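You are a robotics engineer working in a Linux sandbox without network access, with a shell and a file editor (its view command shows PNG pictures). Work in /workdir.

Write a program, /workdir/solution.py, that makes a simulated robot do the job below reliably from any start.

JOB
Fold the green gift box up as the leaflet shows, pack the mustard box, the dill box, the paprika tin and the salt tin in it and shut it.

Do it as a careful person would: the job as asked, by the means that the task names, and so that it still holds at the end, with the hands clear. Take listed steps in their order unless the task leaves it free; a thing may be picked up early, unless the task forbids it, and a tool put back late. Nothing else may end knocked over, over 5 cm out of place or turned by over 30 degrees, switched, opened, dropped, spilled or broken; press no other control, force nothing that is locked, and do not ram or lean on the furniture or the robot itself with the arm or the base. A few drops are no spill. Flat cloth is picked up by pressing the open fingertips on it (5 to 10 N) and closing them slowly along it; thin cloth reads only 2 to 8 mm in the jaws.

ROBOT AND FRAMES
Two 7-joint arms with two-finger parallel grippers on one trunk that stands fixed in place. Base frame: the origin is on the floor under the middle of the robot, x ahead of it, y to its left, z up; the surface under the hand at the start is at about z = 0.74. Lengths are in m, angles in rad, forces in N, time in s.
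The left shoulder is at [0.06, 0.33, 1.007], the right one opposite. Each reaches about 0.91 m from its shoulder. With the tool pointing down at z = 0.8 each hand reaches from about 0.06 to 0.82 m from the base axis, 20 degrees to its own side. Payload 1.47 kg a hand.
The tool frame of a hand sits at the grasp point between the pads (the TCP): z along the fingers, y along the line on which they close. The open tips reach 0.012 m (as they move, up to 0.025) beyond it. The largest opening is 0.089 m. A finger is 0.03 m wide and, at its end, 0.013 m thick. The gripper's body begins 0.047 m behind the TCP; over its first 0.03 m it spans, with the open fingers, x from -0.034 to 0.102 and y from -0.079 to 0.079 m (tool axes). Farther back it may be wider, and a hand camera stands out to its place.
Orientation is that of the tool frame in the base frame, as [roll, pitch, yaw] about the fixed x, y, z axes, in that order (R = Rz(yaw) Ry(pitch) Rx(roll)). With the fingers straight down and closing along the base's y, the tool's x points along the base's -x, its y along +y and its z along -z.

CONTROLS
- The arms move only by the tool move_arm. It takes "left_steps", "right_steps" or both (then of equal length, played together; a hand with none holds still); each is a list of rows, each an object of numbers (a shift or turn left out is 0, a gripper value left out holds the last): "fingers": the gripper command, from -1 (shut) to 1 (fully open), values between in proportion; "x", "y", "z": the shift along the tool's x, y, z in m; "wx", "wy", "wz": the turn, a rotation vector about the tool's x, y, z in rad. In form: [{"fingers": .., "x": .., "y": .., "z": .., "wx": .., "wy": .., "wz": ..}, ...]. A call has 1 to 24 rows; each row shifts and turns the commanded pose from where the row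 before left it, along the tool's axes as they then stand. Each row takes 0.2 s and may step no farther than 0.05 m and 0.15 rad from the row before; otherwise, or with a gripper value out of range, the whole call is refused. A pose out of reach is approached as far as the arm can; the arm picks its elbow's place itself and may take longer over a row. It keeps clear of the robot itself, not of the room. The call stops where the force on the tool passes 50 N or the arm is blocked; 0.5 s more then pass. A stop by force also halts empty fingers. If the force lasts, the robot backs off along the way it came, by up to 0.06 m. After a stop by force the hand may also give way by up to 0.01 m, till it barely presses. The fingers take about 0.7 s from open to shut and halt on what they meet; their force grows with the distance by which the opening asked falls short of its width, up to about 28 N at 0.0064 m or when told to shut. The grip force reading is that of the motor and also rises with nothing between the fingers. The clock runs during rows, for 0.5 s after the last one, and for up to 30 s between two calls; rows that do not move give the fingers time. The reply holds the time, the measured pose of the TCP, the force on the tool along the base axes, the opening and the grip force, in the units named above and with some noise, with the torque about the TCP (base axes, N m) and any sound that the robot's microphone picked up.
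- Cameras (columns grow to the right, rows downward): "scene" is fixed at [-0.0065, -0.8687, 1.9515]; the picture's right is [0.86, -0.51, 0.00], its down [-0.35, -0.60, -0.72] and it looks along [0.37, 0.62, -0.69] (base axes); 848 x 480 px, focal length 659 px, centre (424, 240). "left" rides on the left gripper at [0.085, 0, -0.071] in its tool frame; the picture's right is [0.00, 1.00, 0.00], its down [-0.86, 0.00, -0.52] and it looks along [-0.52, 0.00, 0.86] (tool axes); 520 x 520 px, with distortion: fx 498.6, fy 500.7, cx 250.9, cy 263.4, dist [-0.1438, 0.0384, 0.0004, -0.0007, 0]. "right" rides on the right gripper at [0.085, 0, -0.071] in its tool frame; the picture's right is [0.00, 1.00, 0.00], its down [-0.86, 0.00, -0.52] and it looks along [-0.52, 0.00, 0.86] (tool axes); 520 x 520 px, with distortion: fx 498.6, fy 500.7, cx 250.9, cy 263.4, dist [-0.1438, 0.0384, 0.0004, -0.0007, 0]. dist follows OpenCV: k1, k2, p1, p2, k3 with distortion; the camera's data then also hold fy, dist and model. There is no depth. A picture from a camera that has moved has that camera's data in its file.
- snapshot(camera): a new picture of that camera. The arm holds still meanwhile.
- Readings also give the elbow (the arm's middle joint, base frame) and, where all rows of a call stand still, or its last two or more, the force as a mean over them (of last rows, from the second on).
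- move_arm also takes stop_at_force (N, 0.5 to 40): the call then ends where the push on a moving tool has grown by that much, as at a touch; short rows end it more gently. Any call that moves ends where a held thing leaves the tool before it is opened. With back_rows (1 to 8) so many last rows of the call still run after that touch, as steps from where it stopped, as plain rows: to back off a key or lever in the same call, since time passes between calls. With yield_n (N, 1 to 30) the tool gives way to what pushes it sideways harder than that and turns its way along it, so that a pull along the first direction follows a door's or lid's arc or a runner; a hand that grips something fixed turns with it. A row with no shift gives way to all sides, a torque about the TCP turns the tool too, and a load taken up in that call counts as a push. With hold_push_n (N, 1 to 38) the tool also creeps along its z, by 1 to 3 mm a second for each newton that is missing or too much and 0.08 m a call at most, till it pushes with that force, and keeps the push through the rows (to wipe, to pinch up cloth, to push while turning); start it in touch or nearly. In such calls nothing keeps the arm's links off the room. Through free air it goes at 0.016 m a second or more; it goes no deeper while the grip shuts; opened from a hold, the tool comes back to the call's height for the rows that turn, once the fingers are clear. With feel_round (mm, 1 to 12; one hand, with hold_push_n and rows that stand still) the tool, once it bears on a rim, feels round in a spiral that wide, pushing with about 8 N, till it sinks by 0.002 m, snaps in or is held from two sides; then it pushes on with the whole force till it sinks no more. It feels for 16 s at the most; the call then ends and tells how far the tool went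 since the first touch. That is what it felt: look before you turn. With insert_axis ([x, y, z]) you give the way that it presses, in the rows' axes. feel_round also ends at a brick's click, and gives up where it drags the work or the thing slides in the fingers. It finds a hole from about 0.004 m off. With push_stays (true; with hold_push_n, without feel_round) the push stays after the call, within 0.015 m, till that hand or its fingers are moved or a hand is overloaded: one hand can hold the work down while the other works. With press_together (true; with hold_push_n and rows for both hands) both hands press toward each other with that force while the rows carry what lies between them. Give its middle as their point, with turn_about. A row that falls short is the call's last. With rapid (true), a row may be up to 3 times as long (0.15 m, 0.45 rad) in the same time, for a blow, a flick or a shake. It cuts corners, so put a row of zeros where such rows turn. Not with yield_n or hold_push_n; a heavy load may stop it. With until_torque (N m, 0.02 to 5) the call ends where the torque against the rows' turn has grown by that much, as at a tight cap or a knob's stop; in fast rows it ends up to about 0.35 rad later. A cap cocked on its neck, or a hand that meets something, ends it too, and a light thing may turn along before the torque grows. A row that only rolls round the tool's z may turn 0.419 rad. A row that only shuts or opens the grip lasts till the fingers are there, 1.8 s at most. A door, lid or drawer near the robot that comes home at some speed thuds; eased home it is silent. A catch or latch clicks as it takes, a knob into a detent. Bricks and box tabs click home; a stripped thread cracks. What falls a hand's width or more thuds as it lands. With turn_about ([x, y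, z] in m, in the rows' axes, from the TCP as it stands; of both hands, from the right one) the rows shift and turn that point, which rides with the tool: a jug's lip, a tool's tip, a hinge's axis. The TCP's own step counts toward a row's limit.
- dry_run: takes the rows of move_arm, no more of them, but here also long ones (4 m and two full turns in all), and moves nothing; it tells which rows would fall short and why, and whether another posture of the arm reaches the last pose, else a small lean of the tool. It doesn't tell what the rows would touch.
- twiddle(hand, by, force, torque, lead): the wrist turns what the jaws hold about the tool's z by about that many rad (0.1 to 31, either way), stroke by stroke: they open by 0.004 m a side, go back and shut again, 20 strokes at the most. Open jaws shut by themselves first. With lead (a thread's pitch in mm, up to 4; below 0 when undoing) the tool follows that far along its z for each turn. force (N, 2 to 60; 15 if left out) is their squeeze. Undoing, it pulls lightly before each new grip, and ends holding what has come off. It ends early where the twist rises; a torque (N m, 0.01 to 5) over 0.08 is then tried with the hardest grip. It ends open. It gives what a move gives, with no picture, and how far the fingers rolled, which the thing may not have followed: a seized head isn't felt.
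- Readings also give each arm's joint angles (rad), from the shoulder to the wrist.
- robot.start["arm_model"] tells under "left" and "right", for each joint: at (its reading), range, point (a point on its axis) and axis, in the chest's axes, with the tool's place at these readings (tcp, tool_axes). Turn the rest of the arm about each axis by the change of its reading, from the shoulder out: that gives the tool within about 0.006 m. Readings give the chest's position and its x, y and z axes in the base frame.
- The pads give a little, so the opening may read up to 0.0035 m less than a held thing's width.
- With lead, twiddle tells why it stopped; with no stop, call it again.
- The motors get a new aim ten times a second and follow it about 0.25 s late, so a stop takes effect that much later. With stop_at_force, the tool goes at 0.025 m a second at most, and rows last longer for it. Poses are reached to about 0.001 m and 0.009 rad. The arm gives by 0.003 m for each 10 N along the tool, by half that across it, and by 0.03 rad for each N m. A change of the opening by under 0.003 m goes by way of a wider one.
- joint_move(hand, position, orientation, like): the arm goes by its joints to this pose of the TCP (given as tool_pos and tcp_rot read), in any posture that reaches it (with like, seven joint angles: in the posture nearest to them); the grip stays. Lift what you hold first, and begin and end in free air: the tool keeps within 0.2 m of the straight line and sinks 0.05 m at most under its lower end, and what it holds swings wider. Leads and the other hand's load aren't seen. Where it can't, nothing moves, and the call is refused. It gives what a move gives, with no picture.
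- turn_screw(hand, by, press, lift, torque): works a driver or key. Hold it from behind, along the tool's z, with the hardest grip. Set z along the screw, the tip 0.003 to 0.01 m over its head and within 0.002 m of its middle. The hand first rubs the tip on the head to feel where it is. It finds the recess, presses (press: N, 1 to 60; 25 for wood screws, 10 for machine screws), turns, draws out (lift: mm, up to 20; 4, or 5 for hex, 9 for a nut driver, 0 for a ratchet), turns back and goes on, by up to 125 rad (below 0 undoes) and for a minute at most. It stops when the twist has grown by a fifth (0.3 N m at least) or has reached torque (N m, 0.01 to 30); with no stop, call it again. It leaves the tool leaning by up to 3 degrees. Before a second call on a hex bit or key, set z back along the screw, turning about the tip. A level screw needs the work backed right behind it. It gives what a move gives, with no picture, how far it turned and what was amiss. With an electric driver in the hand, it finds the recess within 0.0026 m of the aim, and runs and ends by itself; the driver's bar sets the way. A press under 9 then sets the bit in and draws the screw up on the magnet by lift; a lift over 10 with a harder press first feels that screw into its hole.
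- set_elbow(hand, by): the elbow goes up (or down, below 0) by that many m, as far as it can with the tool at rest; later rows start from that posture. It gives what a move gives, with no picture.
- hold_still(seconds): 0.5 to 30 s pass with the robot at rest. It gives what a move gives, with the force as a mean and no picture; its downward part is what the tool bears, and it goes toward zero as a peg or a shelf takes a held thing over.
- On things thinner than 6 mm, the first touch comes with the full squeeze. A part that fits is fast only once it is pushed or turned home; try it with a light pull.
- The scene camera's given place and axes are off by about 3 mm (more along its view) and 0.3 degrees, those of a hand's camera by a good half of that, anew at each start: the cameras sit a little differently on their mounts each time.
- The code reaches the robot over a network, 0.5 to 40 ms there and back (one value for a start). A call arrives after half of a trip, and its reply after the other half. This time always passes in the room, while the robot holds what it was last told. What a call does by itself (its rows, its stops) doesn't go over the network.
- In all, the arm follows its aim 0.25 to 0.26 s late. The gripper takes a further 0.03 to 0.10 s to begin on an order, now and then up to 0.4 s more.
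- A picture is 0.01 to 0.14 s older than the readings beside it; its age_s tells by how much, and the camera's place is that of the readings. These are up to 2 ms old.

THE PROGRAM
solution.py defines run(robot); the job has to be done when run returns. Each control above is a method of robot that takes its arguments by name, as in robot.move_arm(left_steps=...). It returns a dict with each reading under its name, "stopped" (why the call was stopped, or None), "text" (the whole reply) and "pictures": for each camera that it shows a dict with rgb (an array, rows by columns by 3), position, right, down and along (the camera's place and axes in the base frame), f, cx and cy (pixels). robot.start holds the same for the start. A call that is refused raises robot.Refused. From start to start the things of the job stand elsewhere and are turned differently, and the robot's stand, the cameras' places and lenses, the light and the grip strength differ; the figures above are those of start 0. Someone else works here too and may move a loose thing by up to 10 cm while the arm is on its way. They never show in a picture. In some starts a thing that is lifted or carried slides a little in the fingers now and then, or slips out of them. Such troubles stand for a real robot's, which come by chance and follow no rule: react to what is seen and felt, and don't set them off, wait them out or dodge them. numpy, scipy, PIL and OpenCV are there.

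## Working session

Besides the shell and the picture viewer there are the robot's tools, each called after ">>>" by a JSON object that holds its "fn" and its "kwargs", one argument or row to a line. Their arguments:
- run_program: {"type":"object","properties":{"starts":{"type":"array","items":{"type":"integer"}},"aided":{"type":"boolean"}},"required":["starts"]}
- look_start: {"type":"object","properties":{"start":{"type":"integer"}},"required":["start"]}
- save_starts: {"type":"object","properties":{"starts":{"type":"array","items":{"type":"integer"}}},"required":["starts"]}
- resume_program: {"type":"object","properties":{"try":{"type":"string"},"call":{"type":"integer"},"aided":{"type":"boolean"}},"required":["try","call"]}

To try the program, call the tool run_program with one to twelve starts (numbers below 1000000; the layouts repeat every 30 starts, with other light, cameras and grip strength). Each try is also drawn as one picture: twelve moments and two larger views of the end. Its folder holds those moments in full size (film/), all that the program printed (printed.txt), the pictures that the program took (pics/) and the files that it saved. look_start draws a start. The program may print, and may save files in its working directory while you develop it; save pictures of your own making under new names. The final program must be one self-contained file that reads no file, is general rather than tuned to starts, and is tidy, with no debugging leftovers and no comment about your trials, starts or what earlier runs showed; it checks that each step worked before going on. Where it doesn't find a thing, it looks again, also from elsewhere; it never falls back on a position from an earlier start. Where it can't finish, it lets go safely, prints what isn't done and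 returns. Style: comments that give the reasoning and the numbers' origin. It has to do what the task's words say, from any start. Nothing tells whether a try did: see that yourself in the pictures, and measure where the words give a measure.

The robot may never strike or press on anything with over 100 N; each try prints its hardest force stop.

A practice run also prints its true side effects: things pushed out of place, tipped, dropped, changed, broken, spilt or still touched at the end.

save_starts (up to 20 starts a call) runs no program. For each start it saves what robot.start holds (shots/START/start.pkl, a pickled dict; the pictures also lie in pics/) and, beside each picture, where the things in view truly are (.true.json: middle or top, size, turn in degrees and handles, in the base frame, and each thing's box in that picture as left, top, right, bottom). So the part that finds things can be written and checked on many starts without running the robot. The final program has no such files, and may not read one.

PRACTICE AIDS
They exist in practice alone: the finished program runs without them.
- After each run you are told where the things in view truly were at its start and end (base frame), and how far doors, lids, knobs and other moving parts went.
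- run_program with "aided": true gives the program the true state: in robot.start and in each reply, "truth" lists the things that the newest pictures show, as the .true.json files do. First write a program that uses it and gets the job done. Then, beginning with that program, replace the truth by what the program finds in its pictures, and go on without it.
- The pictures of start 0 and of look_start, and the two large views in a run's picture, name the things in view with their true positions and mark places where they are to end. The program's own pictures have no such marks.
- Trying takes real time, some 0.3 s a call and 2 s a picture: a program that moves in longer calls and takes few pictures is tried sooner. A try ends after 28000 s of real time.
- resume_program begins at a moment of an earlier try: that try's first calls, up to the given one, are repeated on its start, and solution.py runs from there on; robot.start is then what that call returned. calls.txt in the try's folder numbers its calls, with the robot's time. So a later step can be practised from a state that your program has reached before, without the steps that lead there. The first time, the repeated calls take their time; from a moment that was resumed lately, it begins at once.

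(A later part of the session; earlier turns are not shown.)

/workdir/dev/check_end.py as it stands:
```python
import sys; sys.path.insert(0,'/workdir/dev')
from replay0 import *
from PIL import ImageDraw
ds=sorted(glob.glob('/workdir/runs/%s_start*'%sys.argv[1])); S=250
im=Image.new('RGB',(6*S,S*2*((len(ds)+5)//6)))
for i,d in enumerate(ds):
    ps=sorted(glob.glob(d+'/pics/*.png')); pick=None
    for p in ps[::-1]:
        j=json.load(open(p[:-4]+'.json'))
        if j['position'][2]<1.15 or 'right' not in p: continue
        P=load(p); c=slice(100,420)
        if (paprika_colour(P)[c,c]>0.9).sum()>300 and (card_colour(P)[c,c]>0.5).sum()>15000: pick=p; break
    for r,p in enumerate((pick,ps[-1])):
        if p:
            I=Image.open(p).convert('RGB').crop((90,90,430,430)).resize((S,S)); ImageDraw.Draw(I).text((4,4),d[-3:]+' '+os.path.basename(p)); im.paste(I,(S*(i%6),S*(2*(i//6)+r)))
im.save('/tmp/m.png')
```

```bash
cd /workdir; cmp solution.py dev/solution_066.py && echo same; cat src/[a-f]_*.py | cmp - solution.py && echo src_same; OMP_NUM_THREADS=1 python dev/check_end.py 066; wc solution.py
```

```text
same
src_same
  2046  12962 101947 solution.py
```

View /tmp/m.png

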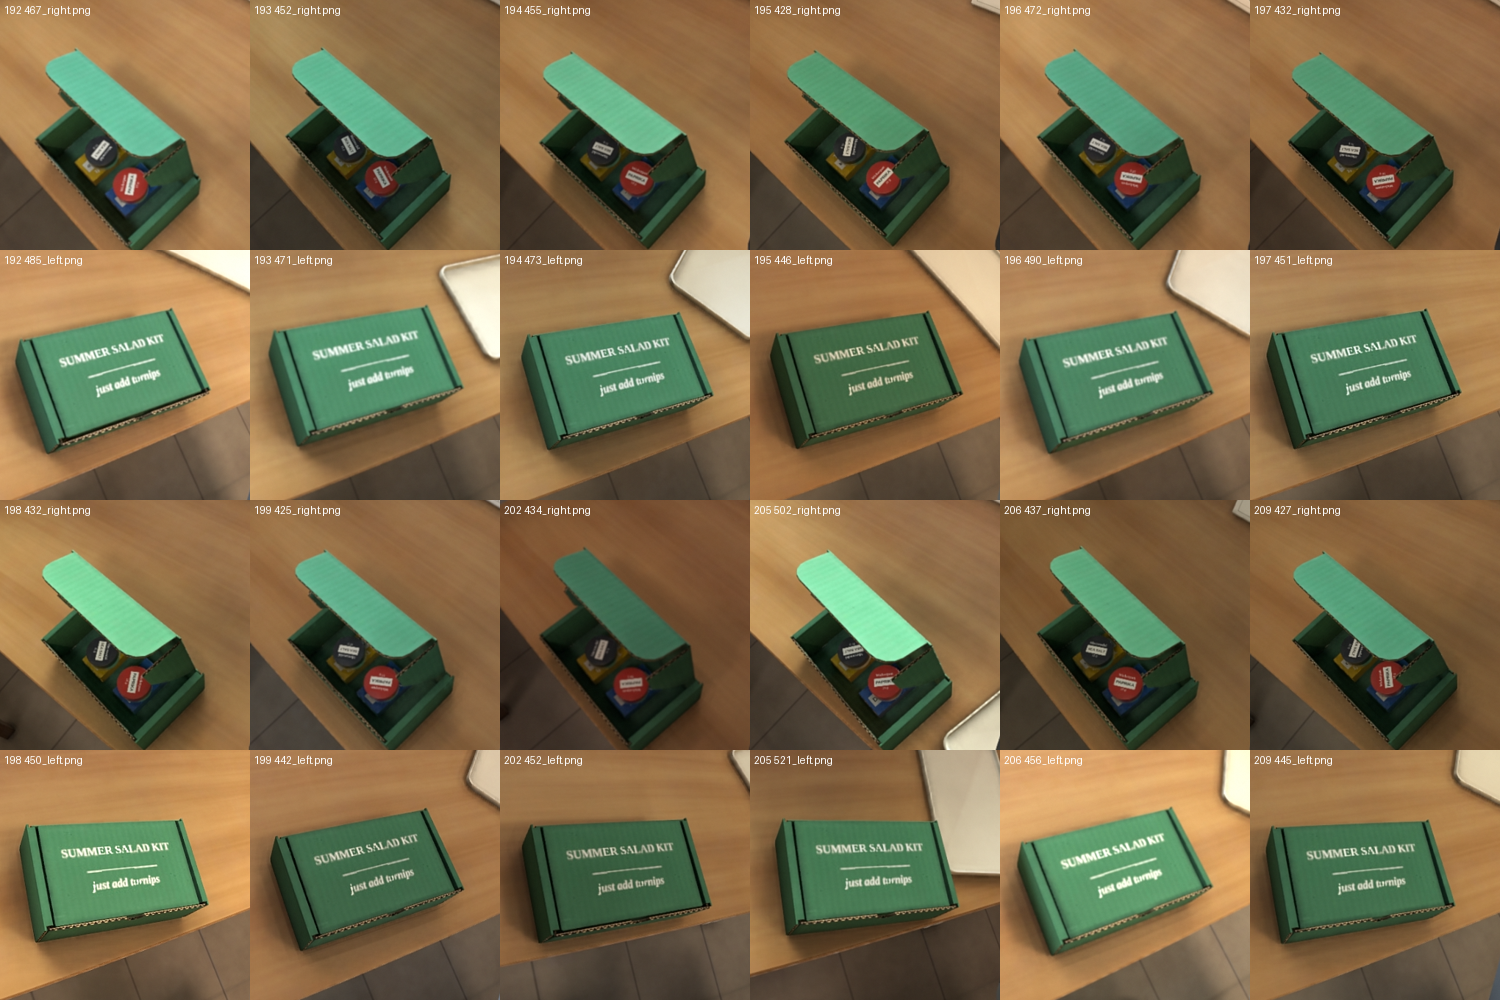

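```bash
cd /workdir; cat dev/check_end.py; ls; ls -d */ | head -30
```

```text
import sys; sys.path.insert(0,'/workdir/dev')
from replay0 import *
from PIL import ImageDraw
ds=sorted(glob.glob('/workdir/runs/%s_start*'%sys.argv[1])); S=250
im=Image.new('RGB',(6*S,S*2*((len(ds)+5)//6)))
for i,d in enumerate(ds):
    ps=sorted(glob.glob(d+'/pics/*.png')); pick=None
    for p in ps[::-1]:
        j=json.load(open(p[:-4]+'.json'))
        if j['position'][2]<1.15 or 'right' not in p: continue
        P=load(p); c=slice(100,420)
        if (paprika_colour(P)[c,c]>0.9).sum()>300 and (card_colour(P)[c,c]>0.5).sum()>15000: pick=p; break
    for r,p in enumerate((pick,ps[-1])):
        if p:
            I=Image.open(p).convert('RGB').crop((90,90,430,430)).resize((S,S)); ImageDraw.Draw(I).text((4,4),d[-3:]+' '+os.path.basename(p)); im.paste(I,(S*(i%6),S*(2*(i//6)+r)))
im.save('/tmp/m.png')
__pycache__
dev
pics
runs
shots
solution.py
src
start0
__pycache__/
dev/
pics/
runs/
shots/
src/
start0/
```

```bash
cd /workdir; python -m py_compile solution.py && echo compiles; grep -nE "^(import|from) " solution.py; echo ---; grep -nE "open\(|imwrite|\.save\(|pickle|truth|start [0-9]+|run [0-9]{3}|trial|debug|TODO" solution.py | head; echo ---; for d in runs/066_start*; do echo "$d: $(tr '\n' '|' < $d/printed.txt | cut -c1-300)"; done; ls runs/066_start192 2>/dev/null
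```

```text
compiles
8:import contextlib
9:import functools
10:import itertools
11:import math
12:import re
13:from collections import namedtuple
15:import cv2
16:import numpy as np
17:from scipy.spatial.transform import Rotation
---
---
runs/066_start192: The box is folded, packed and shut.|
runs/066_start193: The box is folded, packed and shut.|
runs/066_start194: The box is folded, packed and shut.|
runs/066_start195: The box is folded, packed and shut.|
runs/066_start196: The box is folded, packed and shut.|
runs/066_start197: The box is folded, packed and shut.|
runs/066_start198: The box is folded, packed and shut.|
runs/066_start199: The box is folded, packed and shut.|
runs/066_start202: The box is folded, packed and shut.|
runs/066_start205: The box is folded, packed and shut.|
runs/066_start206: The box is folded, packed and shut.|
runs/066_start209: The box is folded, packed and shut.|
calls.txt
film
film.png
pics
printed.txt
solution.py
```

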